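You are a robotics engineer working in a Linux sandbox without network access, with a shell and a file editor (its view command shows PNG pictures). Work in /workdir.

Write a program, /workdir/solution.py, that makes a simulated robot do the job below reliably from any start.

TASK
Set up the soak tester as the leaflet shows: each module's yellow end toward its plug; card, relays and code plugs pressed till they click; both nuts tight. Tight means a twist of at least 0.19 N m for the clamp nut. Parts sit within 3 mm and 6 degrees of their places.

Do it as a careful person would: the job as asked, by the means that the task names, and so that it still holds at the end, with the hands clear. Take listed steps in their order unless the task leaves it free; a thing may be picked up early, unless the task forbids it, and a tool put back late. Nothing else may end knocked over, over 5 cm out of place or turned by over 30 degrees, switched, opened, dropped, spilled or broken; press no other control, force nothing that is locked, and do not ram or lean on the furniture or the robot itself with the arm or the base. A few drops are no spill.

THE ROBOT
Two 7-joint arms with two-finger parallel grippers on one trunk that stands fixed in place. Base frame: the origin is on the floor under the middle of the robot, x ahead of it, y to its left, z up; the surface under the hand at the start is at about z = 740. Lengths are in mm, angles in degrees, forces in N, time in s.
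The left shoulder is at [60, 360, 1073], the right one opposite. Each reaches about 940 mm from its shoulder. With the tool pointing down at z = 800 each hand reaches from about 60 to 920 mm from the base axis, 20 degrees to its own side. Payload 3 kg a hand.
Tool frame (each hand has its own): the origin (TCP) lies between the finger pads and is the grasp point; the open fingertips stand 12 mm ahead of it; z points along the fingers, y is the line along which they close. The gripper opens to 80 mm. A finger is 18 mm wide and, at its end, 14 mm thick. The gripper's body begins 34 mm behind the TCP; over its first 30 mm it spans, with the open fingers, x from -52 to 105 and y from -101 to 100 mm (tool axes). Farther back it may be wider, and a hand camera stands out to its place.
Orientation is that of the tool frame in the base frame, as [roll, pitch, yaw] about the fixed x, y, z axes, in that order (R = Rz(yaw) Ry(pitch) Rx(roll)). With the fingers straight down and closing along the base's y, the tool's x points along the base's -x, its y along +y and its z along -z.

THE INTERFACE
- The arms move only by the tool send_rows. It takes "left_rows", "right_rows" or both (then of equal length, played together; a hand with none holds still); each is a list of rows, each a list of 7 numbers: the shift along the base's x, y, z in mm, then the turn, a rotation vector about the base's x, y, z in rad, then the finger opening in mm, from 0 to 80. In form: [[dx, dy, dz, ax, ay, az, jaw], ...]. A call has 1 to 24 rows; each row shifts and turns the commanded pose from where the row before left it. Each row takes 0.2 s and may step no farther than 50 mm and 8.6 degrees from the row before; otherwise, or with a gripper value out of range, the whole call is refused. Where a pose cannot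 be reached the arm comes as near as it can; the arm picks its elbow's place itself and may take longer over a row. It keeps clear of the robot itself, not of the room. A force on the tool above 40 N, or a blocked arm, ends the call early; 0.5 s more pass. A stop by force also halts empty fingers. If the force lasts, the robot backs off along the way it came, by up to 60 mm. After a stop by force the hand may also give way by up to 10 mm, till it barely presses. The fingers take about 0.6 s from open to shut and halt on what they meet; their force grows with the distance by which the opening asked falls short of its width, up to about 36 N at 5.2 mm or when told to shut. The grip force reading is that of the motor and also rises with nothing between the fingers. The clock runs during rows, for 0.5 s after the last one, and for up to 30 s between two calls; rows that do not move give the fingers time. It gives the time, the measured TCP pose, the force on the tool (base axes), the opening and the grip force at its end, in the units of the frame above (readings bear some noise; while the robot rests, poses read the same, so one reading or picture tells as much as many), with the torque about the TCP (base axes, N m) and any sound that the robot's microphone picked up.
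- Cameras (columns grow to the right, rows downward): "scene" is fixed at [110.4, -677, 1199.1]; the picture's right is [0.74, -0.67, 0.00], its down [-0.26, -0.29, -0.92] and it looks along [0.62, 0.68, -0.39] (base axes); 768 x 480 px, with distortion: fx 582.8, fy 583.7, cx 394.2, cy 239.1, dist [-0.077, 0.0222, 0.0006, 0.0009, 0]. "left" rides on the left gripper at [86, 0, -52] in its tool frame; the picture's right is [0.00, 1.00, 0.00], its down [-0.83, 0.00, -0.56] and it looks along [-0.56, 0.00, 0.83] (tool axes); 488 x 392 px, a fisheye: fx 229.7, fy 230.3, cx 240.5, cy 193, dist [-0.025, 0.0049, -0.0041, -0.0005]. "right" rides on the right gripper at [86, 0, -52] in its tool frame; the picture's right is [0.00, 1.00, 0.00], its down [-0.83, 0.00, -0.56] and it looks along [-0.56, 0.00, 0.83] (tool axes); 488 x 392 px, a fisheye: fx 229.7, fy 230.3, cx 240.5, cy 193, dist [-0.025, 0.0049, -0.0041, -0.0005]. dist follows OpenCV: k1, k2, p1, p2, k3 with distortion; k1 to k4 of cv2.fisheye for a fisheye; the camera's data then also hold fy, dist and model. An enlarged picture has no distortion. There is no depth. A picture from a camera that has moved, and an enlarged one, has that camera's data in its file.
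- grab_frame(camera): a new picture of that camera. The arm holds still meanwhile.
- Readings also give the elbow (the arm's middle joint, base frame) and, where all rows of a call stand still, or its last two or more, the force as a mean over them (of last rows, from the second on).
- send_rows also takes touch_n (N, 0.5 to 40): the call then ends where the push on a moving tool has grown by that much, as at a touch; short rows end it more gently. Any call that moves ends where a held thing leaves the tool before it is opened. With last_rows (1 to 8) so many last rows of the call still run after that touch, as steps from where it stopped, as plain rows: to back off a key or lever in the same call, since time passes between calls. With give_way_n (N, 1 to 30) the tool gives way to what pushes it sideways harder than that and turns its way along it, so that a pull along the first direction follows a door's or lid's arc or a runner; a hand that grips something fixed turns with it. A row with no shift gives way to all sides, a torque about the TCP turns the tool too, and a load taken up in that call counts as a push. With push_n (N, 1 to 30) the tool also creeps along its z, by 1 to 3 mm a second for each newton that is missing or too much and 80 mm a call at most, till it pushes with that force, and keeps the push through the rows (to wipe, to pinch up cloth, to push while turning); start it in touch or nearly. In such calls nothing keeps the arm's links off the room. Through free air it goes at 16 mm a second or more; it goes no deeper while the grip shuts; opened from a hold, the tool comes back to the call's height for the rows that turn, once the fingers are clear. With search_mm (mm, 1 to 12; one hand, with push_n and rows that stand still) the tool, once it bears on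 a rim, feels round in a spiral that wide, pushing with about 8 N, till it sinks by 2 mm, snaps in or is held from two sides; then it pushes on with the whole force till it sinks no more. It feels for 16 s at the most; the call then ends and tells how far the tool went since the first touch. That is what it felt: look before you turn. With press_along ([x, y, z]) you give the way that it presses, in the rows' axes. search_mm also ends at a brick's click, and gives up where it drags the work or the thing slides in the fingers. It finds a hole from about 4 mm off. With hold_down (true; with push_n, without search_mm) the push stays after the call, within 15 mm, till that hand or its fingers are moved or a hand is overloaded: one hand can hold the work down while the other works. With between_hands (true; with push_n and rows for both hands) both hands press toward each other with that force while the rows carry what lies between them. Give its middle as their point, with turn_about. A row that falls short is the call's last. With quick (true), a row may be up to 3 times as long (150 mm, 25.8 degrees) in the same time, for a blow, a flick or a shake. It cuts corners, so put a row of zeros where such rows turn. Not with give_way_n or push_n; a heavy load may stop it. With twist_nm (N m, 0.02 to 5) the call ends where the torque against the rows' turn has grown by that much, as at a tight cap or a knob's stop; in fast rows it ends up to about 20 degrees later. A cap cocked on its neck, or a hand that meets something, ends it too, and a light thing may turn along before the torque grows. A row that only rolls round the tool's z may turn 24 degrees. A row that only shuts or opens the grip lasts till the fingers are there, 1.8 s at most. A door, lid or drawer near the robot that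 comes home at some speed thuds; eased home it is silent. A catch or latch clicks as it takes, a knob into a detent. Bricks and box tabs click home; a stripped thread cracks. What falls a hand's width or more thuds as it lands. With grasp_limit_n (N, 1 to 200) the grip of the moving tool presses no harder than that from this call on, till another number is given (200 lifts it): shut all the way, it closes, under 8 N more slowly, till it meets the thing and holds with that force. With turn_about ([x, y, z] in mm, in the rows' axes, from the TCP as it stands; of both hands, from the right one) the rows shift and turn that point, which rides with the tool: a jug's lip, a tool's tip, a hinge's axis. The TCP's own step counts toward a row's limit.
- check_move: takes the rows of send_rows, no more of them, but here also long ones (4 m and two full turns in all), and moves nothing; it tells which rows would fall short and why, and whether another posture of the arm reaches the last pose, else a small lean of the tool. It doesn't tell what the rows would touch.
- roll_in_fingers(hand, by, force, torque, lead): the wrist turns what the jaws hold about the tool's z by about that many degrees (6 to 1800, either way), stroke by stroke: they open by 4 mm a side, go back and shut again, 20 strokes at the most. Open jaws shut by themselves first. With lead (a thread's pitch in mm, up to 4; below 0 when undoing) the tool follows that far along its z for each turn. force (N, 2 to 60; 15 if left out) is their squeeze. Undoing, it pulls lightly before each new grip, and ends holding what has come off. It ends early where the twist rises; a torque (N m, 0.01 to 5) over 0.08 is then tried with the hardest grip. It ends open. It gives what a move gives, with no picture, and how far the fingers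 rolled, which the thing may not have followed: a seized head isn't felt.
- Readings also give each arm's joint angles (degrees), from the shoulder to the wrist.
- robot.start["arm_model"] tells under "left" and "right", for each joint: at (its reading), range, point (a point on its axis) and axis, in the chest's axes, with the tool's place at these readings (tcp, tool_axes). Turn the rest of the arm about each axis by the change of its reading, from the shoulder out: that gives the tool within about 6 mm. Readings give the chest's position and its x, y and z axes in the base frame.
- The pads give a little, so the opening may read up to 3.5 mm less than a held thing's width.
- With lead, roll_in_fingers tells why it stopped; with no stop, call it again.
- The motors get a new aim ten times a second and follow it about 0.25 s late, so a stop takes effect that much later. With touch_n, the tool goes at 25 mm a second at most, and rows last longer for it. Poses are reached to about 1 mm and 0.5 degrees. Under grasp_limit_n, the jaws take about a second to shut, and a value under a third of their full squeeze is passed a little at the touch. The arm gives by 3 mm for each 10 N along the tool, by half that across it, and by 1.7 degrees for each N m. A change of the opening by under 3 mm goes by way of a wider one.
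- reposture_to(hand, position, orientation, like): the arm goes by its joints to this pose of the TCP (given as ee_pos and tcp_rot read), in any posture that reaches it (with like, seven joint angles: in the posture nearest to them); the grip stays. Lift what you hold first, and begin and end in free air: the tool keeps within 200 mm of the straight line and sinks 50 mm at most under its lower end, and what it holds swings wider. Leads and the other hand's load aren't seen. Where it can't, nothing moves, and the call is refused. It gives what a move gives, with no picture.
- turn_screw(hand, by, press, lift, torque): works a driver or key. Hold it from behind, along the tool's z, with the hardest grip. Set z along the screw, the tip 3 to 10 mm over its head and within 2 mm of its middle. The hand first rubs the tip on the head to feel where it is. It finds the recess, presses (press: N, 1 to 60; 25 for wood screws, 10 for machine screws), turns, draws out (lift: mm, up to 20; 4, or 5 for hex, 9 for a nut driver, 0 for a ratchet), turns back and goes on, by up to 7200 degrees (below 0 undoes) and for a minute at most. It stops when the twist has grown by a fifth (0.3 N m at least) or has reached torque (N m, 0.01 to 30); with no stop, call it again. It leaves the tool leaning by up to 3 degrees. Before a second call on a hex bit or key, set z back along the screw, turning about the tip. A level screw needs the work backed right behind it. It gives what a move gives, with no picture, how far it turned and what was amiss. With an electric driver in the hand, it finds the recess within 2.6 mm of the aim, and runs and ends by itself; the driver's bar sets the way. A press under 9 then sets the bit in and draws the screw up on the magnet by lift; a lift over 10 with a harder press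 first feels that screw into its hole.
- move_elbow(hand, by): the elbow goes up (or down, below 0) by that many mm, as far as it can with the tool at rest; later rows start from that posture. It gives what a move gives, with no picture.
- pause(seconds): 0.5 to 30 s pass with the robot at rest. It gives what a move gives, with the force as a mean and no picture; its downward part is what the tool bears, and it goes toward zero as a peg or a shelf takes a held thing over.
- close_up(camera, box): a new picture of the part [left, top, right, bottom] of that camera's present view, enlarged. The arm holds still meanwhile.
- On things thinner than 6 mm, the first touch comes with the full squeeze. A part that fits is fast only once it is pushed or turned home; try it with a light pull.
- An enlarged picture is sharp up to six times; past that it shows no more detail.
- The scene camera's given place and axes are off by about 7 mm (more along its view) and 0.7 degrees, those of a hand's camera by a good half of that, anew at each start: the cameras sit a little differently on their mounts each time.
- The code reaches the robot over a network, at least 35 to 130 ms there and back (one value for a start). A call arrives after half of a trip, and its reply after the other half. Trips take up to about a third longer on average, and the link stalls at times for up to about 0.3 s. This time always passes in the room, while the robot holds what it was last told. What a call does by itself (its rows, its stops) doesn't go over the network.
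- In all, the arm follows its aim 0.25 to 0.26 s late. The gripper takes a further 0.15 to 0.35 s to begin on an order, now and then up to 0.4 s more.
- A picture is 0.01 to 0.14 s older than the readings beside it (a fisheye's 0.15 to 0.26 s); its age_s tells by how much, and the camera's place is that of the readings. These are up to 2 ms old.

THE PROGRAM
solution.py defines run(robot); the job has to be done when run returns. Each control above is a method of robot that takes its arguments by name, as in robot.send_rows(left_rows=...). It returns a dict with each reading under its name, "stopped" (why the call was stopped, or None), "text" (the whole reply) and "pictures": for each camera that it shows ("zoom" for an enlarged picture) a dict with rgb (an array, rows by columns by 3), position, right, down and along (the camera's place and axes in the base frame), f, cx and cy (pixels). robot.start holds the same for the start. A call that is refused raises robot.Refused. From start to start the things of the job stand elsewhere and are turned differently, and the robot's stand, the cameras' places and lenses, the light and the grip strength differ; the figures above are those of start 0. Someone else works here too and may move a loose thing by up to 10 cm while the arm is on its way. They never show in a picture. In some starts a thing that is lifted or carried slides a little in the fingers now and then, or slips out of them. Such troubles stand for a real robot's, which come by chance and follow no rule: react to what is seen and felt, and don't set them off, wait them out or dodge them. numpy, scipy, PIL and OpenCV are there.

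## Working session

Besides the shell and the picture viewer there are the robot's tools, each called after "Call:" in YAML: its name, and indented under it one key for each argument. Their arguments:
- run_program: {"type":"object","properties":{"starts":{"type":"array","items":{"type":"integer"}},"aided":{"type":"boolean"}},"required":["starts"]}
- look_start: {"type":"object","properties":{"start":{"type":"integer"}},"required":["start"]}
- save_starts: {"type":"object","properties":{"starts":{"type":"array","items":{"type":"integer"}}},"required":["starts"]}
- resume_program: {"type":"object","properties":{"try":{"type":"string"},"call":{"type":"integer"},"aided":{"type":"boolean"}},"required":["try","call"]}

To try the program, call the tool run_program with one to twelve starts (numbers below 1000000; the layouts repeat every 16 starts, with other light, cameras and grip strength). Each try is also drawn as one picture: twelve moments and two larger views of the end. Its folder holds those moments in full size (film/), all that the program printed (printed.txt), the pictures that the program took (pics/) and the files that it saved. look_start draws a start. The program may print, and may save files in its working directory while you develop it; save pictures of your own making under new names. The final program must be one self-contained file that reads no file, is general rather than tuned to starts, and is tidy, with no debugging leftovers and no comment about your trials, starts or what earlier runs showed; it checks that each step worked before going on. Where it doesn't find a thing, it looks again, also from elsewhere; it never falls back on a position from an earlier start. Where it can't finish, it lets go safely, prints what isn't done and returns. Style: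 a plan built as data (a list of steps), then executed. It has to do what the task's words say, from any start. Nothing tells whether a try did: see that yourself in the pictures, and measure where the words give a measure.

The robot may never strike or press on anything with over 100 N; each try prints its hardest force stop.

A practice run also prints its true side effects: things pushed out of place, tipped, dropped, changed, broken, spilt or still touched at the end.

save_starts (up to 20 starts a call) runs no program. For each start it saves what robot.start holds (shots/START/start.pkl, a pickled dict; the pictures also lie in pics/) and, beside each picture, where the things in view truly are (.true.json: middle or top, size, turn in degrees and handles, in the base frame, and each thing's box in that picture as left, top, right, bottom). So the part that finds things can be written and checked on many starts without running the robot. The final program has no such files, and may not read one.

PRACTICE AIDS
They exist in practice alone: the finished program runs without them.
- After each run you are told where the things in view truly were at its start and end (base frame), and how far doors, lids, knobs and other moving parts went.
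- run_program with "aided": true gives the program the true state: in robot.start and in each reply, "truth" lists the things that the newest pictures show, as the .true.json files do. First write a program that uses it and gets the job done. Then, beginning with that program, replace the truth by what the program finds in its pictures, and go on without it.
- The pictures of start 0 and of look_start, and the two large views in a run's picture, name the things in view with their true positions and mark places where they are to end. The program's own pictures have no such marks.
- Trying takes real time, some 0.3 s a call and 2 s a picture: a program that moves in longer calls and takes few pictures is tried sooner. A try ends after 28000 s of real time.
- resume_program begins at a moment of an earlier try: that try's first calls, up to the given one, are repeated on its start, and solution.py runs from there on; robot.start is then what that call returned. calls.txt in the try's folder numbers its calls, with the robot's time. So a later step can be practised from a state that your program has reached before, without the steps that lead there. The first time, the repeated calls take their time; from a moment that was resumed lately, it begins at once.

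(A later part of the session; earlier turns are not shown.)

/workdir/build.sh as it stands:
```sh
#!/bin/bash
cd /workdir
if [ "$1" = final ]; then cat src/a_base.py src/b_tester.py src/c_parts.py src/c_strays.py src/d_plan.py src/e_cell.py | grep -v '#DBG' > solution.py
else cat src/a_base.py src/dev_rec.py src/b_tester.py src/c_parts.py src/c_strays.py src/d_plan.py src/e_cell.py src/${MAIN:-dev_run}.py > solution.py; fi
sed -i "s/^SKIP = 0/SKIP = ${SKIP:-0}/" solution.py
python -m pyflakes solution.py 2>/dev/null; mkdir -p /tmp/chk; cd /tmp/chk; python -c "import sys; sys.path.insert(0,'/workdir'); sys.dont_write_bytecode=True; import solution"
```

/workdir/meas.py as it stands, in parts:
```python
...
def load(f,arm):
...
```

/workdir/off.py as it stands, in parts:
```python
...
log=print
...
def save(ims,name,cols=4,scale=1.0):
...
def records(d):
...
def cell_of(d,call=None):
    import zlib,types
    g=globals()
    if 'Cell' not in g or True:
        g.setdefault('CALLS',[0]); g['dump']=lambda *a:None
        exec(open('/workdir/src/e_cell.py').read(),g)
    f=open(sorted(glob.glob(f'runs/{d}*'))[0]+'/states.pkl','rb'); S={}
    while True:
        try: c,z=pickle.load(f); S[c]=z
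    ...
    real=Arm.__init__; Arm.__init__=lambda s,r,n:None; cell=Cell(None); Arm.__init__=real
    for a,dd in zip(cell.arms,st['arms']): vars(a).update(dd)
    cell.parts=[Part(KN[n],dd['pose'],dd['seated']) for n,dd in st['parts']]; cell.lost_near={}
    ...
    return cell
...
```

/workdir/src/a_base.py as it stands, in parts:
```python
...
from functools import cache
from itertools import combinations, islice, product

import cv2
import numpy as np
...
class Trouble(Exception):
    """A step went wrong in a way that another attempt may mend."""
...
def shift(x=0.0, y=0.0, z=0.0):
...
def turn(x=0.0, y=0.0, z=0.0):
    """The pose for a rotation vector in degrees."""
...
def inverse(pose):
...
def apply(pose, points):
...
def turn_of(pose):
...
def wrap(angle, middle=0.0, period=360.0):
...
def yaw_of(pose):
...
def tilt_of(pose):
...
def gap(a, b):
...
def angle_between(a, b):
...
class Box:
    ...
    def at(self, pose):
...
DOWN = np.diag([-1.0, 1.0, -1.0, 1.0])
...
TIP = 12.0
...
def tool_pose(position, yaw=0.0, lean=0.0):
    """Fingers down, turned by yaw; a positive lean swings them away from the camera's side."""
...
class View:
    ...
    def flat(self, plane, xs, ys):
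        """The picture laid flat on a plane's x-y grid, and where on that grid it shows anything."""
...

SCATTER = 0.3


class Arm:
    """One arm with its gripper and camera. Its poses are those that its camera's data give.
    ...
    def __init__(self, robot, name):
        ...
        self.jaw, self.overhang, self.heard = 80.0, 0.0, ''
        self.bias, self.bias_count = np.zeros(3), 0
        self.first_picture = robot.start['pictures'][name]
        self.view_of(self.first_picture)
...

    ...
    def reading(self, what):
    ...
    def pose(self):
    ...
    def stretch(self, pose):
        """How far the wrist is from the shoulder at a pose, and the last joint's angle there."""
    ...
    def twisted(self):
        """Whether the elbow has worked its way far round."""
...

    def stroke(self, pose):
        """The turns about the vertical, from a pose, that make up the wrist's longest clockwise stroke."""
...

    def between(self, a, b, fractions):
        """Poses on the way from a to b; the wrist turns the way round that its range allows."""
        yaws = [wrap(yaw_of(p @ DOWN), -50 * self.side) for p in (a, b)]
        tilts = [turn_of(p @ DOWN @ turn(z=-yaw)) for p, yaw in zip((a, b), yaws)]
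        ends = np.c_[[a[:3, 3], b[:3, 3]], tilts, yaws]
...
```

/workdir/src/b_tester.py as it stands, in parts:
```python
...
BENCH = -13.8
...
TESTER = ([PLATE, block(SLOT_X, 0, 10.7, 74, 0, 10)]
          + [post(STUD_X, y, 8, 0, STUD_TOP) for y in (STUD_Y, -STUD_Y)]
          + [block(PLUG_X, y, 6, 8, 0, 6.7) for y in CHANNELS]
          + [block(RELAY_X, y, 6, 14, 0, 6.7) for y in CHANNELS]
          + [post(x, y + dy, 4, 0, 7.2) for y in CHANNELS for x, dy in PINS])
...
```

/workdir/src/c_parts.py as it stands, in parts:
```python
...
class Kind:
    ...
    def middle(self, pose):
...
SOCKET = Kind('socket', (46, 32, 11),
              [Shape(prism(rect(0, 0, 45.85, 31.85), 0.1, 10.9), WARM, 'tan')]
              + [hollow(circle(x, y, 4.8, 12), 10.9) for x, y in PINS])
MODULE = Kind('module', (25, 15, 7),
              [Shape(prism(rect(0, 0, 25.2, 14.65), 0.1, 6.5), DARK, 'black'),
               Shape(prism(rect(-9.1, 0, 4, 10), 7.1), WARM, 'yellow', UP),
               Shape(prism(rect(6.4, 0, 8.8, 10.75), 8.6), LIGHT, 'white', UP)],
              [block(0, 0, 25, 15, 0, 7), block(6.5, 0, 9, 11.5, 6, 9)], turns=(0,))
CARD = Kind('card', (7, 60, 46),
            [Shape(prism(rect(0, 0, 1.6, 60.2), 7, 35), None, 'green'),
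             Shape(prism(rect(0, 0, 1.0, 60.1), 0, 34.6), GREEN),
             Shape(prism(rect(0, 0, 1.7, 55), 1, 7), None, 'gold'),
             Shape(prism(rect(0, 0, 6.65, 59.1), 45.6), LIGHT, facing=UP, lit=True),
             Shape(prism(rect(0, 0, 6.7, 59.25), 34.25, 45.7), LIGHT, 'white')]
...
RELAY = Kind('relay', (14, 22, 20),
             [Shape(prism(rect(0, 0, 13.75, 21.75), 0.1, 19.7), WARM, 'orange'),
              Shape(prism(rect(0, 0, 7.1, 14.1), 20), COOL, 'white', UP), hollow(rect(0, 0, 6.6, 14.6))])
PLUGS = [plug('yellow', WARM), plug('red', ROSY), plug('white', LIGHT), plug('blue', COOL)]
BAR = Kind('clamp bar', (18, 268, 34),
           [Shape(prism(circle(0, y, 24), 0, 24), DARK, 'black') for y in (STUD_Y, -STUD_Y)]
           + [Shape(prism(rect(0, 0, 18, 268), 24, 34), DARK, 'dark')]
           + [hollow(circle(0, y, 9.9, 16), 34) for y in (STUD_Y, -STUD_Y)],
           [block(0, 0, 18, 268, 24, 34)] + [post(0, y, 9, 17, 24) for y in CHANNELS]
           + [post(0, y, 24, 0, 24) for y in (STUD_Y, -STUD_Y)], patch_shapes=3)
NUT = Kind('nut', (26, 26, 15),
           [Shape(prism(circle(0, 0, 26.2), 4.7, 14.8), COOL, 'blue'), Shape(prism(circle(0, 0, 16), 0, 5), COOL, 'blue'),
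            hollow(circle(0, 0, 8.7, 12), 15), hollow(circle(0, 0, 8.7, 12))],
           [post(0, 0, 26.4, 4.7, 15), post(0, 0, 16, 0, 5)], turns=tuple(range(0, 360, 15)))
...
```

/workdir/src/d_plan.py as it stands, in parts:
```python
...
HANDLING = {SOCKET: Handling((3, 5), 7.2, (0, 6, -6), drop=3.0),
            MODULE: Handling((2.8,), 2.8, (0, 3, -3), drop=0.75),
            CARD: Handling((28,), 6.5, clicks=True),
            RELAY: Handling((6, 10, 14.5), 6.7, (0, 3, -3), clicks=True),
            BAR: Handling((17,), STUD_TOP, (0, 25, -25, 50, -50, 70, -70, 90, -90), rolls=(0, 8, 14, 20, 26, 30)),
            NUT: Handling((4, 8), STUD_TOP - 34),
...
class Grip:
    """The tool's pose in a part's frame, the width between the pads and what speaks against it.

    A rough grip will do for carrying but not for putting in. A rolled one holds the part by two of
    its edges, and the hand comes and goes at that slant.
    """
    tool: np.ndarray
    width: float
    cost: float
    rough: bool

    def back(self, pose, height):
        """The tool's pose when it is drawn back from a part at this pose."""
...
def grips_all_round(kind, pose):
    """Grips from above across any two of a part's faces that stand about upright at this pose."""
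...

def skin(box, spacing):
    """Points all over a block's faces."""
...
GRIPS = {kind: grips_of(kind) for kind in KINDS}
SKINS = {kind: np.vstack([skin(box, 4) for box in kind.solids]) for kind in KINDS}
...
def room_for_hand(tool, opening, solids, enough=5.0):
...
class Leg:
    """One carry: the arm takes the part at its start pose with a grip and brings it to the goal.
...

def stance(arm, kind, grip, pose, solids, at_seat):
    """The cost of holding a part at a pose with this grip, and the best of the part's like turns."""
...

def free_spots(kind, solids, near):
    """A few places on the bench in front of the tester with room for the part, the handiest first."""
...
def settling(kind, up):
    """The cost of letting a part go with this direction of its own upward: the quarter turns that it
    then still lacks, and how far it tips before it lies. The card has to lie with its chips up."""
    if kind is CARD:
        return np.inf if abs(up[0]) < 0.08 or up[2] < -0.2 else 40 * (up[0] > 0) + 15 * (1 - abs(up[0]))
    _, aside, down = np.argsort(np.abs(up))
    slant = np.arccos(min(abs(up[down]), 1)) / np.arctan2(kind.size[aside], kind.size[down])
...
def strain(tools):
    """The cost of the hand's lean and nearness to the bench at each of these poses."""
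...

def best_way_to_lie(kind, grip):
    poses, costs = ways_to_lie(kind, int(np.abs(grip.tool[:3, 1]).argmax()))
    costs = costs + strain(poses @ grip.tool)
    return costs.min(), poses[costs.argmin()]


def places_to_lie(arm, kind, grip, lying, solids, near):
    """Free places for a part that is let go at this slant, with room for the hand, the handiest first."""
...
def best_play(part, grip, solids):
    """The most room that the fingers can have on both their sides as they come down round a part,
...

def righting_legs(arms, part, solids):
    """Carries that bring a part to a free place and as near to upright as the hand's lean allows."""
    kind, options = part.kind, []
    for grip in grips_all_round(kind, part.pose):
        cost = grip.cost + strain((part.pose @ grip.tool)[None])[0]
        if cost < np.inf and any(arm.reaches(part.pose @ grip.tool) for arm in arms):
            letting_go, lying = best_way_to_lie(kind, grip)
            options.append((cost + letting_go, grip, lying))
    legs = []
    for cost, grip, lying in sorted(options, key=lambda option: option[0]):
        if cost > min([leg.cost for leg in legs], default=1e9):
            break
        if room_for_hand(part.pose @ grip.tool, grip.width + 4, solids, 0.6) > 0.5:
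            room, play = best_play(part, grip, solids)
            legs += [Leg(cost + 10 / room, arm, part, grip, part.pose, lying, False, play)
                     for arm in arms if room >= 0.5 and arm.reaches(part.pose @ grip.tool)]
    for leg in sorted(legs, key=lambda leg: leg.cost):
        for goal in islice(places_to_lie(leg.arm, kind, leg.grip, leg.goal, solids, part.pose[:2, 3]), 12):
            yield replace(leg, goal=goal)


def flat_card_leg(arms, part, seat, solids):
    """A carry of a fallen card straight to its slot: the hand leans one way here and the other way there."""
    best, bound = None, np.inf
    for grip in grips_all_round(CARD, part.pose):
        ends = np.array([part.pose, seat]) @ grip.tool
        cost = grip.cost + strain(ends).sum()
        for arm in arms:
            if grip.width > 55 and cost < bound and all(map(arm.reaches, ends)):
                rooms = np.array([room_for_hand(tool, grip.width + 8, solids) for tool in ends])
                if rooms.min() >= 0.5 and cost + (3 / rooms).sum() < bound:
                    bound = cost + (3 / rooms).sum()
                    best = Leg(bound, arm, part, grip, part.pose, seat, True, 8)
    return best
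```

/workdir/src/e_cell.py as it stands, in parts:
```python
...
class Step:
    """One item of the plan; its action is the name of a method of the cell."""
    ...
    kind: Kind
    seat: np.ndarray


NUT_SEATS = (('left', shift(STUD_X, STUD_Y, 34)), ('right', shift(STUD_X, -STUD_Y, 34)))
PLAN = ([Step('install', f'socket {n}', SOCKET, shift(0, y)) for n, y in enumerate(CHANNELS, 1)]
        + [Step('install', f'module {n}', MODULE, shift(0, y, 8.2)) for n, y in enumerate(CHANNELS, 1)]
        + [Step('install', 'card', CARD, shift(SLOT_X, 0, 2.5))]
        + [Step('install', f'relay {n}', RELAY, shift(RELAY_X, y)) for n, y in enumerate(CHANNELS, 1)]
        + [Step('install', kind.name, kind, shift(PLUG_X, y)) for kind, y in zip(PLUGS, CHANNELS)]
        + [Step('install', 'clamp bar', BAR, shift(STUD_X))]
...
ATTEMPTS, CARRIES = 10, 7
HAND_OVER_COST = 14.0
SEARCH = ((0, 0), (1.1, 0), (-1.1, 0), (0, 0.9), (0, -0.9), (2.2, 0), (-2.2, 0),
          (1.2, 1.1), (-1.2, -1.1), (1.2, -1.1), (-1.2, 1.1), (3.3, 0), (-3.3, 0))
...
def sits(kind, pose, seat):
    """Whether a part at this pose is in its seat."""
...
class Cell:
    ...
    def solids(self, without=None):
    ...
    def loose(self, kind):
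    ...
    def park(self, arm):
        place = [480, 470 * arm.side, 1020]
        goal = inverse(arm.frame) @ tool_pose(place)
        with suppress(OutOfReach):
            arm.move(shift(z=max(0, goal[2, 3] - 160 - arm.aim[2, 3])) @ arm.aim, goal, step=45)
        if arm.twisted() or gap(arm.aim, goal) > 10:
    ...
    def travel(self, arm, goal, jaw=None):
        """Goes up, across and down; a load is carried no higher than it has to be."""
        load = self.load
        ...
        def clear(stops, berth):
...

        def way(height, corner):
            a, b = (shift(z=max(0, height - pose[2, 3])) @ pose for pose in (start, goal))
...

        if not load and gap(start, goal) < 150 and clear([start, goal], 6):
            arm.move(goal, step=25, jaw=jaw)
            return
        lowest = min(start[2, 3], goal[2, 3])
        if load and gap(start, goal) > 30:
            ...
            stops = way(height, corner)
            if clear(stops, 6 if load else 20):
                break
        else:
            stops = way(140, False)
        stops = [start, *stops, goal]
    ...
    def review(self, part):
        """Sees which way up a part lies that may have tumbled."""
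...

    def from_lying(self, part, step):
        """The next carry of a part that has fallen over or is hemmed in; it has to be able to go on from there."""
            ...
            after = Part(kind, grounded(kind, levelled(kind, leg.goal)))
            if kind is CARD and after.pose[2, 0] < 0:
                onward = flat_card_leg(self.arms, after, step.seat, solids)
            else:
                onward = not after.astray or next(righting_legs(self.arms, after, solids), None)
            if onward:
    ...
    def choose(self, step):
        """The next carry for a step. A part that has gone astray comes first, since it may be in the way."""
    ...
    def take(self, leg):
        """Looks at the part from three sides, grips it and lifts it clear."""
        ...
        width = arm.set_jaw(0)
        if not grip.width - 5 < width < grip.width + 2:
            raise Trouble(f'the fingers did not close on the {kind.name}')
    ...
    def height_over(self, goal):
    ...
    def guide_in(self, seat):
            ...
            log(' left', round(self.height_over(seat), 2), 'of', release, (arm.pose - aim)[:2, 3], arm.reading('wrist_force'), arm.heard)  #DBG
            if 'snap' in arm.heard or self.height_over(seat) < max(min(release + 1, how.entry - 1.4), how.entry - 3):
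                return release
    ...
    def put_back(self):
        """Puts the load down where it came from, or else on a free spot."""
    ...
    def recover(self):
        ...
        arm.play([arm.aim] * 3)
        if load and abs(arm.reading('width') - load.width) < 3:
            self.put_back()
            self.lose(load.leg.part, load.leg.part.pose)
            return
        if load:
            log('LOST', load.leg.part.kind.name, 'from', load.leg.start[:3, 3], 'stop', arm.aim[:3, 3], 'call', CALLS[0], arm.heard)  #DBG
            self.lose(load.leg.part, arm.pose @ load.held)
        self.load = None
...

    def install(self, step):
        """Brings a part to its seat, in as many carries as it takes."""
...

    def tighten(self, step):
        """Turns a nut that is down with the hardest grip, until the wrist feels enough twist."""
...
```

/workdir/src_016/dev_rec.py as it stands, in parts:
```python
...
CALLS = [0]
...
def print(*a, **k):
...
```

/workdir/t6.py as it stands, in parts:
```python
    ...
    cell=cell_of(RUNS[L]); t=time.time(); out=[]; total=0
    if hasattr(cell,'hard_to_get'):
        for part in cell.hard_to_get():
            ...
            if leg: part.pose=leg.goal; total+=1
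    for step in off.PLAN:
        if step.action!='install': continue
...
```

```bash
cd /workdir; cat > t8.py <<'E'
from off import *
import math
def joints(shoulder, side, pose):
    z=pose[:3,2]; flange=pose[:3,3]-207*z-shoulder
    forearm=flange/np.linalg.norm(flange)
    for _ in range(4):
        out=forearm-(forearm@z)*z; out/=np.linalg.norm(out)+1e-9
        wrist=flange-88*out
        d=np.linalg.norm(wrist); az=math.atan2(wrist[1],wrist[0]); el=math.asin(wrist[2]/d)
        dd=min(d,719)
        dip=el-math.acos((392.8**2+dd*dd-326.6**2)/(2*392.8*dd))-0.2116
        forearm=np.array([math.cos(dip)*math.cos(az),math.cos(dip)*math.sin(az),math.sin(dip)])
    j2=90-np.degrees(el+math.acos((326.6**2+dd*dd-392.8**2)/(2*326.6*dd)))-14.63
    n=np.array([-math.sin(az),math.cos(az),0])
    j6=np.degrees(math.acos(forearm@z)); ax=np.cross(forearm,z)
    j5=side*np.degrees(math.atan2(np.cross(n,ax)@forearm,n@ax))
    x,y,_=-out@pose[:3,:3]
    return d,j2,j5,j6,wrap(side*np.degrees(math.atan2(y,x)),-45)
rows=[]
for n in (40,41,43,49,44):
    for name,kw,r in records(f'020_start{n}'):
        for a,side in (('left',1),('right',-1)):
            if name=='send_rows' and f'{a}_rows' in kw:
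                p=shift(*r[f'{a}_ee_pos']); p[:3,:3]=Rotation.from_euler('xyz',r[f'{a}_tcp_rot'],degrees=True).as_matrix()
                rows.append((n,side,*r[f'{a}_joint angles'],*joints(np.array([60,360*side,1073.]),side,p),tilt_of(p@DOWN),'out of reach' in r['text']))
A=np.array(rows); np.save('/tmp/j.npy',A)
ok=np.abs(A[:,4])<12
print(len(A),ok.mean())
for k,(i,j) in dict(j2=(3,10),j5=(6,11),j6=(7,12),j7=(8,13)).items():
    print(k,np.percentile((A[:,i]-A[:,j])[ok],[1,10,50,90,99]),np.percentile((A[:,i]-A[:,j]),[1,10,50,90,99]),'model range',np.percentile(A[:,j],[0,1,10,50,90,99,100]))
print(A[A[:,-1]>0].round()[:24])
E
python t8.py
```

```text
3401 0.3866509850044105
j2 [-4.39 -0.04  0.13  0.49  0.79] [-137.56   -0.26    0.8     9.32   41.65] model range [-16.77 -16.14  18.55  51.77  68.4   74.44  79.27]
j5 [-70.27 -22.58  -4.13  18.11 115.68] [-123.56  -39.71   -1.32   42.2   103.81] model range [-76.76 -50.87 -12.59   0.08  22.64  99.11 149.09]
j6 [-8.5  -0.67  0.08  0.53  2.24] [-23.61  -2.35   0.45   8.6   39.85] model range [ 3.77  8.98 20.3  47.5  59.59 72.94 88.06]
j7 [-16.45  -3.31   1.6    4.57  22.41] [-120.56  -26.21   -0.15   15.76   69.55] model range [-223.78 -151.4   -72.39   14.5    48.76  117.47  127.62]
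[[  40.    1.  121.   99.  -77.  123.  136.   48. -209.  545.   32.  133.    9.    5.   46.    1.]
 [  40.    1.  121.   99.  -78.  124.  136.   50. -208.  545.   31.  130.    8.    9.   45.    1.]
 [  40.    1.  121.   99.  -78.  123.  135.   49. -209.  548.   32.  127.    8.    6.   45.    1.]
 [  40.    1.  121.   99.  -78.  122.  134.   48. -209.  547.   32.  126.    9.    2.   45.    1.]
 [  40.    1.   63.   45.  -23.  122.    2.  -33. -160.  563.   37.  149.   12.  -17.   50.    1.]
 [  41.    1.  164.  -99.  -91.   72. -102.   84.   55.  652.   55.    3.   44.   28.    4.    1.]
 [  41.    1.  164.  -99.  -91.   71.  -98.   86.   64.  655.   56.    0.   48.   36.    0.    1.]
 [  41.   -1.  164.  -97.  -93.   69.  -95.   85.   52.  659.   56.   -0.   50.   24.    0.    1.]
 [  49.    1.  164.  -93.  -92.   73.  -92.   87.   87.  650.   51.    0.   52.   57.    0.    1.]
 [  49.   -1.  164.  -98.  -99.   96. -136.  121.  -48.  601.   50.   62.   64.  -40.   53.    1.]
 [  49.   -1.  164.  -98.  -99.   96. -136.  121.  -48.  601.   50.   62.   64.  -40.   53.    1.]
 [  49.   -1.  164.  -98. -100.   95. -136.  122.  -47.  602.   50.   62.   65.  -40.   54.    1.]
 [  49.   -1.  164.  -98. -100.   95. -136.  122.  -47.  602.   50.   62.   65.  -40.   54.    1.]
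 [  49.   -1.  164.  -98. -100.   96. -136.  122.  -47.  601.   50.   62.   65.  -40.   54.    1.]
 [  44.    1.  164.  -94.  -90.   66.  -93.   88.   67.  668.   55.   -0.   55.   40.    0.    1.]]
```

```bash
cd /workdir; python - <<'E'
import numpy as np
np.set_printoptions(linewidth=200,suppress=True)
A=np.load('/tmp/j.npy')
for n,s in ((44,1),(41,-1)):
    B=A[(A[:,0]==n)&(A[:,1]==s)]
    last=None; out=[]
    for r in B:
        if last is None or abs(r[4]-last[4])>14 or abs(r[3]-last[3])>30:
            out.append(f'{r[2]:.0f}/{r[3]:.0f}/{r[4]:.0f}'); last=r
    print(n,s,' '.join(out))
print(np.histogram(A[:,12],[0,10,15,20,25,30,40,90]))
E
```

```text
44 1 -4/-16/-11 16/26/7 18/57/6 41/51/-14 16/57/18 26/44/-4 -7/-16/-7 15/28/11 24/63/3 -7/-16/-8 12/61/-2 17/28/8 -8/-16/-6 4/49/18 43/49/-31 76/52/-51 56/-40/-66 157/-63/-125 164/-94/-90 76/-83/-69 23/45/9 -12/-16/-3 13/45/6 -9/-16/-6 14/62/7 -4/-16/-11 7/44/-5 26/37/-20 15/-18/-29 20/46/-18 19/-19/-33 38/29/-16 18/-19/-32 36/45/-11 10/-17/-24 33/23/-5 6/-17/-21 28/28/-4 3/-17/-18 29/44/-0 -2/-16/-12
41 -1 -3/-16/-12 17/26/6 37/44/-16 6/49/20 19/38/-5 -9/-16/-6 34/62/20 -13/-16/-2 19/41/19 14/22/3 -6/-16/-9 22/38/14 -8/-16/-7 21/38/15 -12/-16/-2 5/22/12 -15/-15/0 4/23/14 -16/-16/2 19/47/14 -17/-16/2 -0/52/21 44/57/-40 7/61/-17 36/30/-13 16/-18/-30 19/33/-12 94/54/-67 114/24/-130 5/29/10 55/75/-45 66/37/-60 104/31/-121 -10/41/6 64/47/-54 39/47/-38 25/55/-21 40/49/-37 37/-25/-50 35/63/-19 76/77/-66 106/29/-123 16/36/7 6/61/37 26/41/10 74/58/-42 55/-39/-65 152/-52/-126 164/-97/-93 75/-82/-69 10/22/6 -9/-16/-5 3/54/20 76/61/-55 120/22/-136 9/35/-1 -9/-16/-6 0/57/18 68/58/-53 37/61/-27 35/-24/-48 52/43/-22 23/73/-32 50/-34/-61 23/66/-20 56/30/-46 41/-27/-54 34/55/-26 57/75/-61 43/65/-45 30/58/-23 43/67/-45 10/56/7 -11/-16/-4
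(array([  42,  134,  156,  119,  190,  463, 2297]), array([ 0, 10, 15, 20, 25, 30, 40, 90]))
```

```bash
cd /workdir; mkdir -p src_020; cp src/*.py src_020/; grep -n "stretch\|reaches(\|twisted\|POSTURE" src/[a-e]_*.py | grep -v e_exp | cut -c1-190; python - <<'E'
from off import *
import off
for n in (41,42,46,47):
    c=cell_of(f'020_start{n}'); print(n, c.arms[0].frame[:3,3].round(), round(yaw_of(c.arms[0].frame)), [(p.kind.name[:3],*p.pose[:2,3].round().astype(int).tolist()) for p in c.parts if p.kind in (CARD,BAR,NUT)], 'Yrange', min(p.pose[1,3] for p in c.parts).round(), max(p.pose[1,3] for p in c.parts).round())
E
grep -A3 -E "^clamp bar" runs/020_start4[1-9]/log.txt | grep -E "clamp bar" | sed 's/  */ /g' | cut -c1-200
```

```text
src/a_base.py:141:POSTURE = (0, -16, 0, 144, 0, 52, 0)
src/a_base.py:250:        """The tone along each normal, averaged over a short stretch of the edge."""
src/a_base.py:339:    def stretch(self, pose):
src/a_base.py:344:    def reaches(self, pose, limit=709.0):
src/a_base.py:345:        length, joint = self.stretch(pose)
src/a_base.py:348:    def twisted(self):
src/b_tester.py:119:            if arm.reaches(pose, 705):
src/d_plan.py:186:        if arm.reaches(tool):
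src/d_plan.py:187:            cost = (max(arm.stretch(tool)[0] - 700, 0) / 6) ** 2 + (yaw_of(tool @ DOWN) / 80) ** 2
src/d_plan.py:203:        if not any(arm.reaches(goal @ turn(z=yaw) @ grip.tool) for yaw in part.kind.turns[:2]):
src/d_plan.py:268:        if arm.reaches(tool, 690):
src/d_plan.py:269:            awkward = abs(arm.stretch(tool)[0] - 590) / 40 + abs(arm.stretch(tool)[1] + 40) / 60
src/d_plan.py:295:        if cost < np.inf and any(arm.reaches(part.pose @ grip.tool) for arm in arms):
src/d_plan.py:305:                     for arm in arms if room >= 0.5 and arm.reaches(part.pose @ grip.tool)]
src/e_cell.py:92:        if arm.twisted() or gap(arm.aim, goal) > 10:
src/e_cell.py:93:            log('  REPOSTURE', arm.name, arm.reading('joint angles').round())  #DBG
src/e_cell.py:94:            arm.command('reposture_to', hand=arm.name, position=place, orientation=[180, 0, 180], like=list(POSTURE))
src/e_cell.py:99:        if self.busy and (self.busy is not arm or arm.twisted()):
src/e_cell.py:232:                if ray[2] > 0.57 and arm.reaches(tool, 700) and room_for_hand(tool, 80, solids, 21) > 20:
src/e_cell.py:242:        for tool in sorted(tools, key=lambda tool: arm.stretch(tool)[1]):
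src/e_cell.py:271:            if (arm.reaches(tool) and lens.inside(lens.project(corners), 12).all()
41 [780. -50. 753.] 0 [('cla', 117, 304), ('car', 80, -334), ('nut', 51, -157), ('nut', 75, -239)] Yrange -334.0 409.0
42 [780. -50. 753.] 0 [('cla', 157, 284), ('car', 96, -361), ('nut', 64, -242), ('nut', 71, -173)] Yrange -399.0 340.0
46 [780. -50. 753.] 0 [('cla', 99, 237), ('car', 88, -316), ('nut', 40, -166), ('nut', 69, -220)] Yrange -394.0 399.0
47 [780. -50. 753.] 0 [('cla', 105, 266), ('car', 151, -305), ('nut', 41, -286), ('nut', 62, -197)] Yrange -361.0 409.0
runs/020_start41/log.txt:clamp bar call 1070 left via [-130. 100.] [0. 0. 1.] 7.7 [118.62 303.88] -15 grip 20.6 [ -0. -25. 29.6] [-13. -19. 90.]
runs/020_start41/log.txt:clamp bar call 1089 right final 3.6 [-130. 100.] 0 grip 18.0 [ 0. 0. 29.6] [ 3. -3. 90.]
runs/020_start42/log.txt:clamp bar call 968 left via [-130. 100.] [0. 0. 1.] 14.1 [157.68 284.11] -30 grip 20.6 [ -0. -90. 30.14] [-14. -27. 90.]
runs/020_start43/log.txt:clamp bar call 1147 left via [-130. 40.] [0. 0. 1.] 4.5 [ 94.94 280.56] -3 grip 20.0 [ 0. 0. 29.] [-11. -11. 90.]
runs/020_start43/log.txt:clamp bar call 1166 right final 3.7 [-130. 40.] 0 grip 18.0 [ 0. 0. 29.6] [ 3. -3. 90.]
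```

```bash
cd /workdir; python - <<'E'
import re
def sub(f,a,b,n=1):
    s=open(f'src/{f}.py').read(); assert s.count(a)>=1,(f,a); assert n==0 or s.count(a)==n,(f,a,s.count(a)); open(f'src/{f}.py','w').write(s.replace(a,b))
sub('a_base','from itertools import combinations, islice, product\n','from itertools import combinations, islice, product\nfrom math import acos, asin, atan2, cos, degrees, hypot, sin\n')
sub('a_base','POSTURE = (0, -16, 0, 144, 0, 52, 0)\n','')
sub('a_base','SCATTER = 0.3\n','''SCATTER = 0.3
UPPER_ARM, FOREARM, FOREARM_DIP, WRIST_OFFSET, HAND_LENGTH = 326.6, 392.8, 0.2116, 88.0, 207.0
PARKING, POSTURE = (690, 550, 950), (-17, 28, 0, 98, 0, 54, -17)
''')
s=open('src/a_base.py').read()
i=s.index('    def stretch(self, pose):'); j=s.index('    def stroke(self, pose):')
s=s[:i]+'''    def joints(self, pose):
        """With the elbow up at a pose: how far the wrist is from the shoulder, and its three angles."""
        along = pose[:3, 2]
        flange = forearm = pose[:3, 3] - HAND_LENGTH * along - self.shoulder
        for _ in range(3):
            offset = forearm - forearm @ along * along
            x, y, z = flange - WRIST_OFFSET * offset / (hypot(*offset) + 1e-9)
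            length, heading = hypot(x, y, z), atan2(y, x)
            opening = acos(min((FOREARM ** 2 + length ** 2 - UPPER_ARM ** 2) / (2 * FOREARM * length), 1))
            rise = asin(z / length) - opening - FOREARM_DIP
            forearm = np.array([cos(rise) * cos(heading), cos(rise) * sin(heading), sin(rise)])
        under = along @ [sin(rise) * cos(heading), sin(rise) * sin(heading), -cos(rise)]
        roll = atan2(along @ [-sin(heading), cos(heading), 0], under)
        spin = self.side * atan2(-forearm @ pose[:3, 1], -forearm @ pose[:3, 0])
        return length, degrees(roll), degrees(acos(forearm @ along)), wrap(degrees(spin), -45)

    def effort(self, pose):
        """What speaks against a pose: a stretched arm, a wrist that is straight or near its stops, and
        that something has gone wrong there before. It is infinite out of reach."""
        length, roll, bend, spin = self.joints(pose)
        if length > 709 or abs(roll) > 125 or bend < 17 or not -185 < spin < 105:
            return np.inf
        excess = ((length - 700) / 6, (abs(roll) - 85) / 15, (30 - bend) / 5, (abs(spin + 40) - 125) / 10)
        return (sum(max(e, 0) ** 2 for e in excess)
                + 8 * sum(gap(pose, other) < 12 and angle_between(pose, other) < 12 for other in self.mishaps))

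    def reaches(self, pose):
        return self.effort(pose) < np.inf

    def twist(self):
        """How far the elbow has worked its way round."""
        return abs(self.reading('joint angles')[2])

'''+s[j:]
s=s.replace("        self.bias, self.bias_count = np.zeros(3), 0\n","        self.bias, self.bias_count, self.mishaps = np.zeros(3), 0, []\n")
open('src/a_base.py','w').write(s)
sub('b_tester','if arm.reaches(pose, 705):','if arm.joints(pose)[0] < 705:')
sub('d_plan','''        if arm.reaches(tool):
            cost = (max(arm.stretch(tool)[0] - 700, 0) / 6) ** 2 + (yaw_of(tool @ DOWN) / 80) ** 2
            if cost < best[0]:
                room = room_for_hand(shift(z=lift) @ tool, grip.width + play, solids)
                if room >= 0.5 and cost + 6 / room - 1.2 < best[0]:
                    best = (cost + 6 / room - 1.2, turned)
''','''        cost = arm.effort(tool) + (yaw_of(tool @ DOWN) / 80) ** 2
        if cost < best[0]:
            room = room_for_hand(shift(z=lift) @ tool, grip.width + play, solids)
            if room >= 0.5 and cost + 6 / room - 1.2 < best[0]:
                best = (cost + 6 / room - 1.2, turned)
''')
sub('d_plan','''        if arm.reaches(tool, 690):
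            awkward = abs(arm.stretch(tool)[0] - 590) / 40 + abs(arm.stretch(tool)[1] + 40) / 60
''','''        awkward = arm.effort(tool) + arm.effort(shift(z=50) @ tool)
        if awkward < np.inf:
            length, _, _, spin = arm.joints(tool)
            awkward += abs(length - 590) / 40 + abs(spin + 40) / 60
''')
sub('e_cell','''        place = [480, 470 * arm.side, 1020]
''','''        place = [PARKING[0], PARKING[1] * arm.side, PARKING[2]]
''')
sub('e_cell',"goal[2, 3] - 160 - arm.aim[2, 3]","goal[2, 3] - 90 - arm.aim[2, 3]")
sub('e_cell',"if arm.twisted() or gap","if arm.twist() > 25 or gap")
sub('e_cell',"or arm.twisted()):","or arm.twist() > 65):")
sub('e_cell',"arm.reaches(tool, 700) and room","arm.effort(tool) < 1 and room")
sub('e_cell',"arm.stretch(tool)[1])","arm.joints(tool)[3])")
E
cat > t8.py <<'E'
from off import *
A=np.load('/tmp/j.npy'); rows=[]
c=cell_of('020_start41')
for a in c.arms: a.shoulder=np.array([60,360.*a.side,1073]); a.mishaps=[]
for name,kw,r in records('020_start41'):
    for a in c.arms:
        if name=='send_rows' and f'{a.name}_rows' in kw:
            p=shift(*r[f'{a.name}_ee_pos']); p[:3,:3]=Rotation.from_euler('xyz',r[f'{a.name}_tcp_rot'],degrees=True).as_matrix()
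            rows.append((a.side,*a.joints(p),a.effort(p)))
B=np.array(rows); A=A[A[:,0]==41]
print(np.percentile(np.abs(B[:,[1,3,4]]-A[:,[9,12,13]]),[50,90,99],axis=0), np.percentile(np.abs(np.abs(B[:,2])-np.abs(A[:,11])),[50,90,99]), np.isinf(B[:,5]).mean())
t=time.time()
for _ in range(2000): a.effort(p)
print((time.time()-t)/2000)
for a in c.arms: print(a.joints(tool_pose([690,550*a.side,950])))
E
python t8.py
```

```text
[[ 0.    0.    0.  ]
 [ 0.2   0.03  0.  ]
 [23.18  2.45  0.  ]] [ 0.    0.06 22.72] 0.07434944237918216
4.5437216758728024e-05
(576.1832917011831, 0.0, 53.2561770575205, -16.782644145270694)
(576.1832917011831, 0.0, 53.2561770575205, -16.782644145270694)
```

```bash
cd /workdir; cat > ed.py <<'E'
def sub(f,a,b,n=1):
    s=open(f'/workdir/src/{f}.py').read(); assert s.count(a)>=1,(f,a); assert n==0 or s.count(a)==n,(f,a,s.count(a)); open(f'/workdir/src/{f}.py','w').write(s.replace(a,b))
def between(f,a,b,new):
    s=open(f'/workdir/src/{f}.py').read(); i=s.index(a); j=s.index(b,i) if b else len(s); open(f'/workdir/src/{f}.py','w').write(s[:i]+new+s[j:])
E
python - <<'E'
from ed import *
sub('a_base','degrees(acos(forearm @ along))','degrees(acos(min(forearm @ along, 1)))')
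sub('d_plan','''    A rough grip will do for carrying but not for putting in. A rolled one holds the part by two of
    its edges, and the hand comes and goes at that slant.
    """
    tool: np.ndarray
    width: float
    cost: float
    rough: bool
''','''    A rough grip will do for carrying but not for putting in. A rolled one holds the part by two of
    its edges, and the hand comes and goes at that slant. In a pinch the part may shift as the pads close.
    """
    tool: np.ndarray
    width: float
    cost: float
    rough: bool
    pinch: bool = False
''')
sub('d_plan','''def skin(box, spacing):''','''def pinches(kind, pose):
    """Grips with upright pads on whatever of a part lies between them, however it lies."""
    points, grips = apply(pose, np.vstack([skin(box, 2) for box in kind.solids])), []
    for yaw, lean in product(range(0, 360, 15), (0, 20, -20, 40, -40)):
        axes = tool_pose(kind.middle(pose), yaw, lean)
        local = apply(inverse(axes), points)
        for x, z in product(np.linspace(-1, 1, 7) * min(np.ptp(local[:, 0]) / 2 + 2, 30), (-17, -14, -11, -8, -5)):
            pinched = local[(np.abs(local[:, 0] - x) < 9) & (np.abs(local[:, 2] - z - 3) < 9)]
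            if len(pinched) > 24 and np.ptp(pinched, axis=0).min() > 4 and np.ptp(pinched[:, 1]) < 68:
                low, high = pinched[:, 1].min(), pinched[:, 1].max()
                span = pinched[pinched[:, 1] > high - 1].mean(0) - pinched[pinched[:, 1] < low + 1].mean(0)
                cost = 25 * np.hypot(*span[::2]) / span[1] + 1000 / min(len(pinched), 200)
                grips.append(Grip(inverse(pose) @ axes @ shift(x, (low + high) / 2, z), high - low, cost, True, True))
    return grips


def skin(box, spacing):''')
between('d_plan','def stance(','def free_spots','''def stance(arm, kind, grip, pose, solids, at_seat, coming_from=None):
    """The cost of holding a part at a pose with this grip, and the best of the part's like turns.

    A long part should not have to swing far on its way there.
    """
    best = (np.inf, None)
    lift, play = (HANDLING[kind].drop, 4) if at_seat else (0, 7)
    for yaw in kind.turns:
        turned = pose @ turn(z=yaw)
        tool = turned @ grip.tool
        cost = arm.effort(tool) + (yaw_of(tool @ DOWN) / 80) ** 2
        if coming_from is not None and cost < best[0]:
            cost += (arm.swing(coming_from @ grip.tool, tool) * max(kind.size) / 1e4) ** 2
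        if cost < best[0]:
            room = room_for_hand(shift(z=lift) @ tool, grip.width + play, solids)
            if room >= 0.5 and cost + 6 / room - 1.2 < best[0]:
                best = (cost + 6 / room - 1.2, turned)
    return best


def taking_cost(arms, part, solids):
    least = np.inf
    for grip, arm in product(GRIPS[part.kind], arms):
        if grip.cost < least:
            least = min(least, grip.cost + stance(arm, part.kind, grip, part.pose, solids, False)[0])
    return least


def best_leg(arms, part, goal, solids, final, bound):
    """The cheapest carry of a part to a goal, if one costs less than the bound."""
    best = None
    for grip, arm in product(GRIPS[part.kind], arms):
        if grip.cost >= bound:
            break
        if final and grip.rough:
            continue
        if not any(arm.reaches(goal @ turn(z=yaw) @ grip.tool) for yaw in part.kind.turns[:2]):
            continue
        taking, start = stance(arm, part.kind, grip, part.pose, solids, False)
        if grip.cost + taking < bound:
            putting, end = stance(arm, part.kind, grip, goal, solids, final, start)
            if grip.cost + taking + putting < bound:
                bound = grip.cost + taking + putting
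                best = Leg(bound, arm, part, grip, start, end, final)
    return best


''')
sub('a_base','''    def between(self, a, b, fractions):
        """Poses on the way from a to b; the wrist turns the way round that its range allows."""
        yaws = [wrap(yaw_of(p @ DOWN), -50 * self.side) for p in (a, b)]
''','''    def heading(self, pose):
        """The tool's yaw, counted so that it runs through the wrist's range without a jump."""
        return wrap(yaw_of(pose @ DOWN), -50 * self.side)

    def between(self, a, b, fractions):
        """Poses on the way from a to b; the wrist turns the way round that its range allows."""
        yaws = [self.heading(a), self.heading(b)]
''')
sub('d_plan',"cost += (arm.swing(coming_from @ grip.tool, tool) * max(kind.size) / 1e4) ** 2","cost += ((arm.heading(tool) - arm.heading(coming_from @ grip.tool)) * max(kind.size) / 1e4) ** 2")
sub('a_base',"length, heading = hypot(x, y, z), atan2(y, x)","length, bearing = hypot(x, y, z), atan2(y, x)")
s=open('src/a_base.py').read().replace('cos(heading)','cos(bearing)').replace('sin(heading)','sin(bearing)'); open('src/a_base.py','w').write(s)
sub('d_plan','''    then still lacks, and how far it tips before it lies. The card has to lie with its chips up."""
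    if kind is CARD:
        return np.inf if abs(up[0]) < 0.08 or up[2] < -0.2 else 40 * (up[0] > 0) + 15 * (1 - abs(up[0]))
''','''    then still lacks, and how far it tips before it lies. The card can only lie flat."""
    if kind is CARD:
        return np.inf if abs(up[0]) < 0.5 else 15 * (1 - abs(up[0]))
''')
sub('d_plan','''def best_way_to_lie(kind, grip):
''','''def best_way_to_lie(kind, grip):
    """The cost and the pose of the best way to put a part down with this grip. A pinch only frees it."""
    if grip.pinch:
        pose = DOWN @ inverse(grip.tool)
        return 85.0, shift(z=BENCH - min(apply(pose, SKINS[kind])[:, 2].min(), -TIP - 1)) @ pose
''')
between('d_plan','def righting_legs(',None,'''def righting_legs(arms, part, solids):
    """Carries that bring a part to a free place and as near to upright as the hand's lean allows."""
    kind, options = part.kind, []
    for grip in grips_all_round(kind, part.pose) + pinches(kind, part.pose):
        tool = part.pose @ grip.tool
        cost = grip.cost + strain(tool[None])[0]
        efforts = [(arm.effort(tool), arm) for arm in arms if cost < np.inf and arm.reaches(shift(z=30) @ tool)]
        if efforts:
            letting_go, lying = best_way_to_lie(kind, grip)
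            options += [(cost + effort + letting_go, arm, grip, lying) for effort, arm in efforts]
    legs = []
    for cost, arm, grip, lying in sorted(options, key=lambda option: option[0]):
        if cost > min([leg.cost for leg in legs], default=1e9):
            break
        if room_for_hand(part.pose @ grip.tool, grip.width + 4, solids, 0.6) > 0.5:
            room, play = best_play(part, grip, solids)
            if room >= 0.5:
                legs.append(Leg(cost + 10 / room, arm, part, grip, part.pose, lying, False, play))
    for leg in sorted(legs, key=lambda leg: leg.cost):
        for goal in islice(places_to_lie(leg.arm, kind, leg.grip, leg.goal, solids, part.pose[:2, 3]), 12):
            yield replace(leg, goal=goal)


def flat_card_leg(arms, part, seat, solids):
    """A carry of a fallen card straight to its slot: the hand leans one way here and the other way there."""
    best, bound = None, np.inf
    for grip, yaw, arm in product(grips_all_round(CARD, part.pose), CARD.turns, arms):
        goal = seat @ turn(z=yaw)
        ends = np.array([part.pose, goal]) @ grip.tool
        cost = grip.cost + strain(ends).sum() if grip.width > 55 else np.inf
        if cost < bound:
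            cost += sum(arm.effort(shift(z=height) @ tool) / 2 for tool in ends for height in (0, 30))
        if cost < bound:
            rooms = np.array([room_for_hand(tool, grip.width + 8, solids) for tool in ends])
            if rooms.min() >= 0.5 and cost + (3 / rooms).sum() < bound:
                bound = cost + (3 / rooms).sum()
                best = Leg(bound, arm, part, grip, part.pose, goal, True, 8)
    return best
''')
# cell
sub('e_cell',"if kind is CARD and after.pose[2, 0] < 0:","if kind is CARD:")
sub('e_cell',"onward = not after.astray or next(","onward = not after.astray or leg.grip.pinch or next(")
sub('e_cell',"if not grip.width - 5 < width < grip.width + 2:","if not (grip.width / 2 if grip.pinch else grip.width - 5) < width < grip.width + 2:")
sub('e_cell',"self.height_over(seat) < max(min(release + 1, how.entry - 1.4), how.entry - 3):","self.height_over(seat) < max(how.entry - 3, 2):")
between('e_cell','        def way(height, corner):','        if not load and gap(start','''        def way(height, lane):
            a, b = (shift(z=max(0, height - pose[2, 3])) @ pose for pose in (start, goal))
            if lane is None:
                return [a, b]
            lengths = np.cumsum([abs(a[0, 3] - lane), abs(b[1, 3] - a[1, 3]), abs(b[0, 3] - lane) + 1e-6])
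            corners = arm.between(a, b, lengths[:2] / lengths[2])
            for corner, end in zip(corners, (a, b)):
                corner[:2, 3] = lane, end[1, 3]
            return [a, *corners, b]

''')
between('e_cell','        lowest = min(start[2, 3], goal[2, 3])','            if clear(stops, 6 if','''        lowest, lanes = min(start[2, 3], goal[2, 3]), [None]
        if load and gap(start, goal) > 30:
            lowest = max(lowest, BENCH + 24 + goal[2, 3] - load.leg.part.kind.corners(goal @ load.held)[:, 2].min())
            nearer = min(start[0, 3], goal[0, 3])
            lanes = [None, nearer] if nearer < FARTHEST_LANE else [FARTHEST_LANE]
        for height, lane in product(np.arange(lowest, 240, 6), lanes):
            stops = way(height, lane)
''')
sub('e_cell',"stops = way(140, False)","stops = way(140, None)")
sub('e_cell','"""Goes up, across and down; a load is carried no higher than it has to be."""','"""Goes up, across and down. A load is carried low, and not along the tester\'s far edge, behind\n        which no hand could fetch it."""')
sub('e_cell',"HAND_OVER_COST = 14.0\n","HAND_OVER_COST, FARTHEST_LANE = 14.0, 26.0\n")
sub('e_cell',"    seat: np.ndarray\n","    seat: np.ndarray = None\n")
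sub('e_cell',"PLAN = ([Step('install', f'socket","PLAN = ([Step('gather', kind.name, kind) for kind in (MODULE, RELAY, *PLUGS, NUT)]\n        + [Step('install', f'socket")
sub('e_cell','''    def from_lying(self, part, step):''','''    def to_front(self, part):
        """The cheapest carry of a part that stands to a free spot in front of the tester."""
        spots = free_spots(part.kind, self.solids(), (-120, part.pose[1, 3])) if tilt_of(part.pose) < 30 else []
        legs = [best_leg(self.arms, part, spot, self.solids(part), False, np.inf) for spot in spots]
        return min(filter(None, legs), key=lambda leg: leg.cost, default=None)

    def blocked_later(self, part):
        """Whether the parts that go in before this one will make it much harder to get at."""
        steps = [step for step in PLAN if step.action == 'install']
        earlier = steps[:max(n for n, step in enumerate(steps) if step.kind is part.kind)]
        later = [replace(other, pose=other.pose) for other in self.parts]
        return (taking_cost(self.arms, part, self.solids(part)) + 8
                < taking_cost(self.arms, part, TESTER + self.holder + self.leaflet
                              + [box.at(step.seat) for step in earlier for box in step.kind.solids]))

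    def from_lying(self, part, step):'''.replace("        later = [replace(other, pose=other.pose) for other in self.parts]\n",""))
between('e_cell','    def install(self, step):','    def tighten(','''    def carry(self, leg):
        log(leg.part.kind.name, 'call', CALLS[0], leg.arm.name, 'final' if leg.final else 'via', leg.goal[:2, 3], leg.goal[2, :3], round(leg.cost, 1), leg.start[:2, 3], round(yaw_of(leg.start)), 'pinch' if leg.grip.pinch else 'grip', round(leg.grip.width, 1), leg.grip.tool[:3, 3], turn_of(leg.grip.tool @ DOWN).round())  #DBG
        try:
            self.take(leg)
            (self.put_in if leg.final else self.set_down)(leg.goal)
        except Trouble:
            leg.arm.mishaps.append(leg.start @ leg.grip.tool)
            raise
        if not leg.final and (tilt_of(leg.goal) > 1 or tilt_of(leg.start) > 30):
            self.review(leg.part)

    def gather(self, step):
        """Brings to the front those parts that the filled tester would screen off."""
        for _ in range(CARRIES):
            legs = (self.to_front(part) or part.astray and self.from_lying(part, step)
                    for part in self.loose(step.kind) if part.astray or self.blocked_later(part))
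            leg = next(filter(None, legs), None)
            if not leg:
                return
            self.carry(leg)

    def install(self, step):
        """Brings a part to its seat, in as many carries as it takes."""
        for _ in range(CARRIES):
            for part in self.parts:
                if part.kind is step.kind and sits(step.kind, part.pose, step.seat):
                    part.seated = part.seated or not HANDLING[step.kind].clicks
                    if part.seated:
                        return
            self.carry(self.choose(step))
        raise Trouble(f'the {step.kind.name} does not come to stand')

''')
sub('e_cell','''        if load and abs(arm.reading('width') - load.width) < 3:
            self.put_back()
''','''        if load and abs(arm.reading('width') - load.width) < 3:
            try:
                self.put_back()
            except OutOfReach:
                self.park(arm)
                raise
''')
s=open('off.py').read().replace("for a,dd in zip(cell.arms,st['arms']): vars(a).update(dd)","for a,dd in zip(cell.arms,st['arms']): a.mishaps=[]; vars(a).update(dd)"); open('off.py','w').write(s)
s=open('t6.py').read()
i=s.index("    if hasattr"); j=s.index("    for step in off.PLAN:")
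s=s[:i]+'''    for part in list(cell.parts):
        if part.kind not in (SOCKET,CARD,BAR) and cell.blocked_later(part):
            leg=cell.to_front(part); out.append(f'EARLY {part.kind.name} {part.pose[:2,3].round()} '+(f'{leg.cost:.0f}->{leg.goal[:2,3]}' if leg else 'NONE'))
            if leg: part.pose=leg.goal; total+=1
'''+s[j:]
open('t6.py','w').write(s)
E
./build.sh; (python t6.py 0 1 2 3 4 5 6 7 > /tmp/a.txt 2>&1 &  python t6.py 11 13 10 8 9 12 14 15 > /tmp/b.txt 2>&1; wait) & sleep 570; cat /tmp/a.txt /tmp/b.txt
```

```text
0 24 carries 60 s socket 3:15 FAIL module 4 relay 1:16 clamp bar:18v
1 27 carries 79 s
2 27 carries 74 s socket 2:14 module 3:12
3 26 carries 68 s module 3:17 right nut:21v
4 26 carries 69 s card:14
5 28 carries 67 s socket 2:14 relay 1:16
6 26 carries 53 s module 3:17 relay 1:16 right nut:27v
7 27 carries 79 s relay 1:12 relay 4:18
11 28 carries 85 s EARLY nut [ 99. -94.] 10->[-130.    0.] socket 2:14 relay 1:22 yellow plug:11
13 28 carries 85 s EARLY nut [ 97. -92.] 10->[-130. -100.] module 2:11 relay 1:11 clamp bar:21v right nut:16v
10 25 carries 55 s module 3:15 relay 1:16 clamp bar:16v
8 26 carries 69 s socket 2:14 module 2:13 module 3:18
9 23 carries 48 s module 2:16 FAIL module 4 relay 1:12
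12 28 carries 73 s
14 25 carries 57 s module 3:17
```

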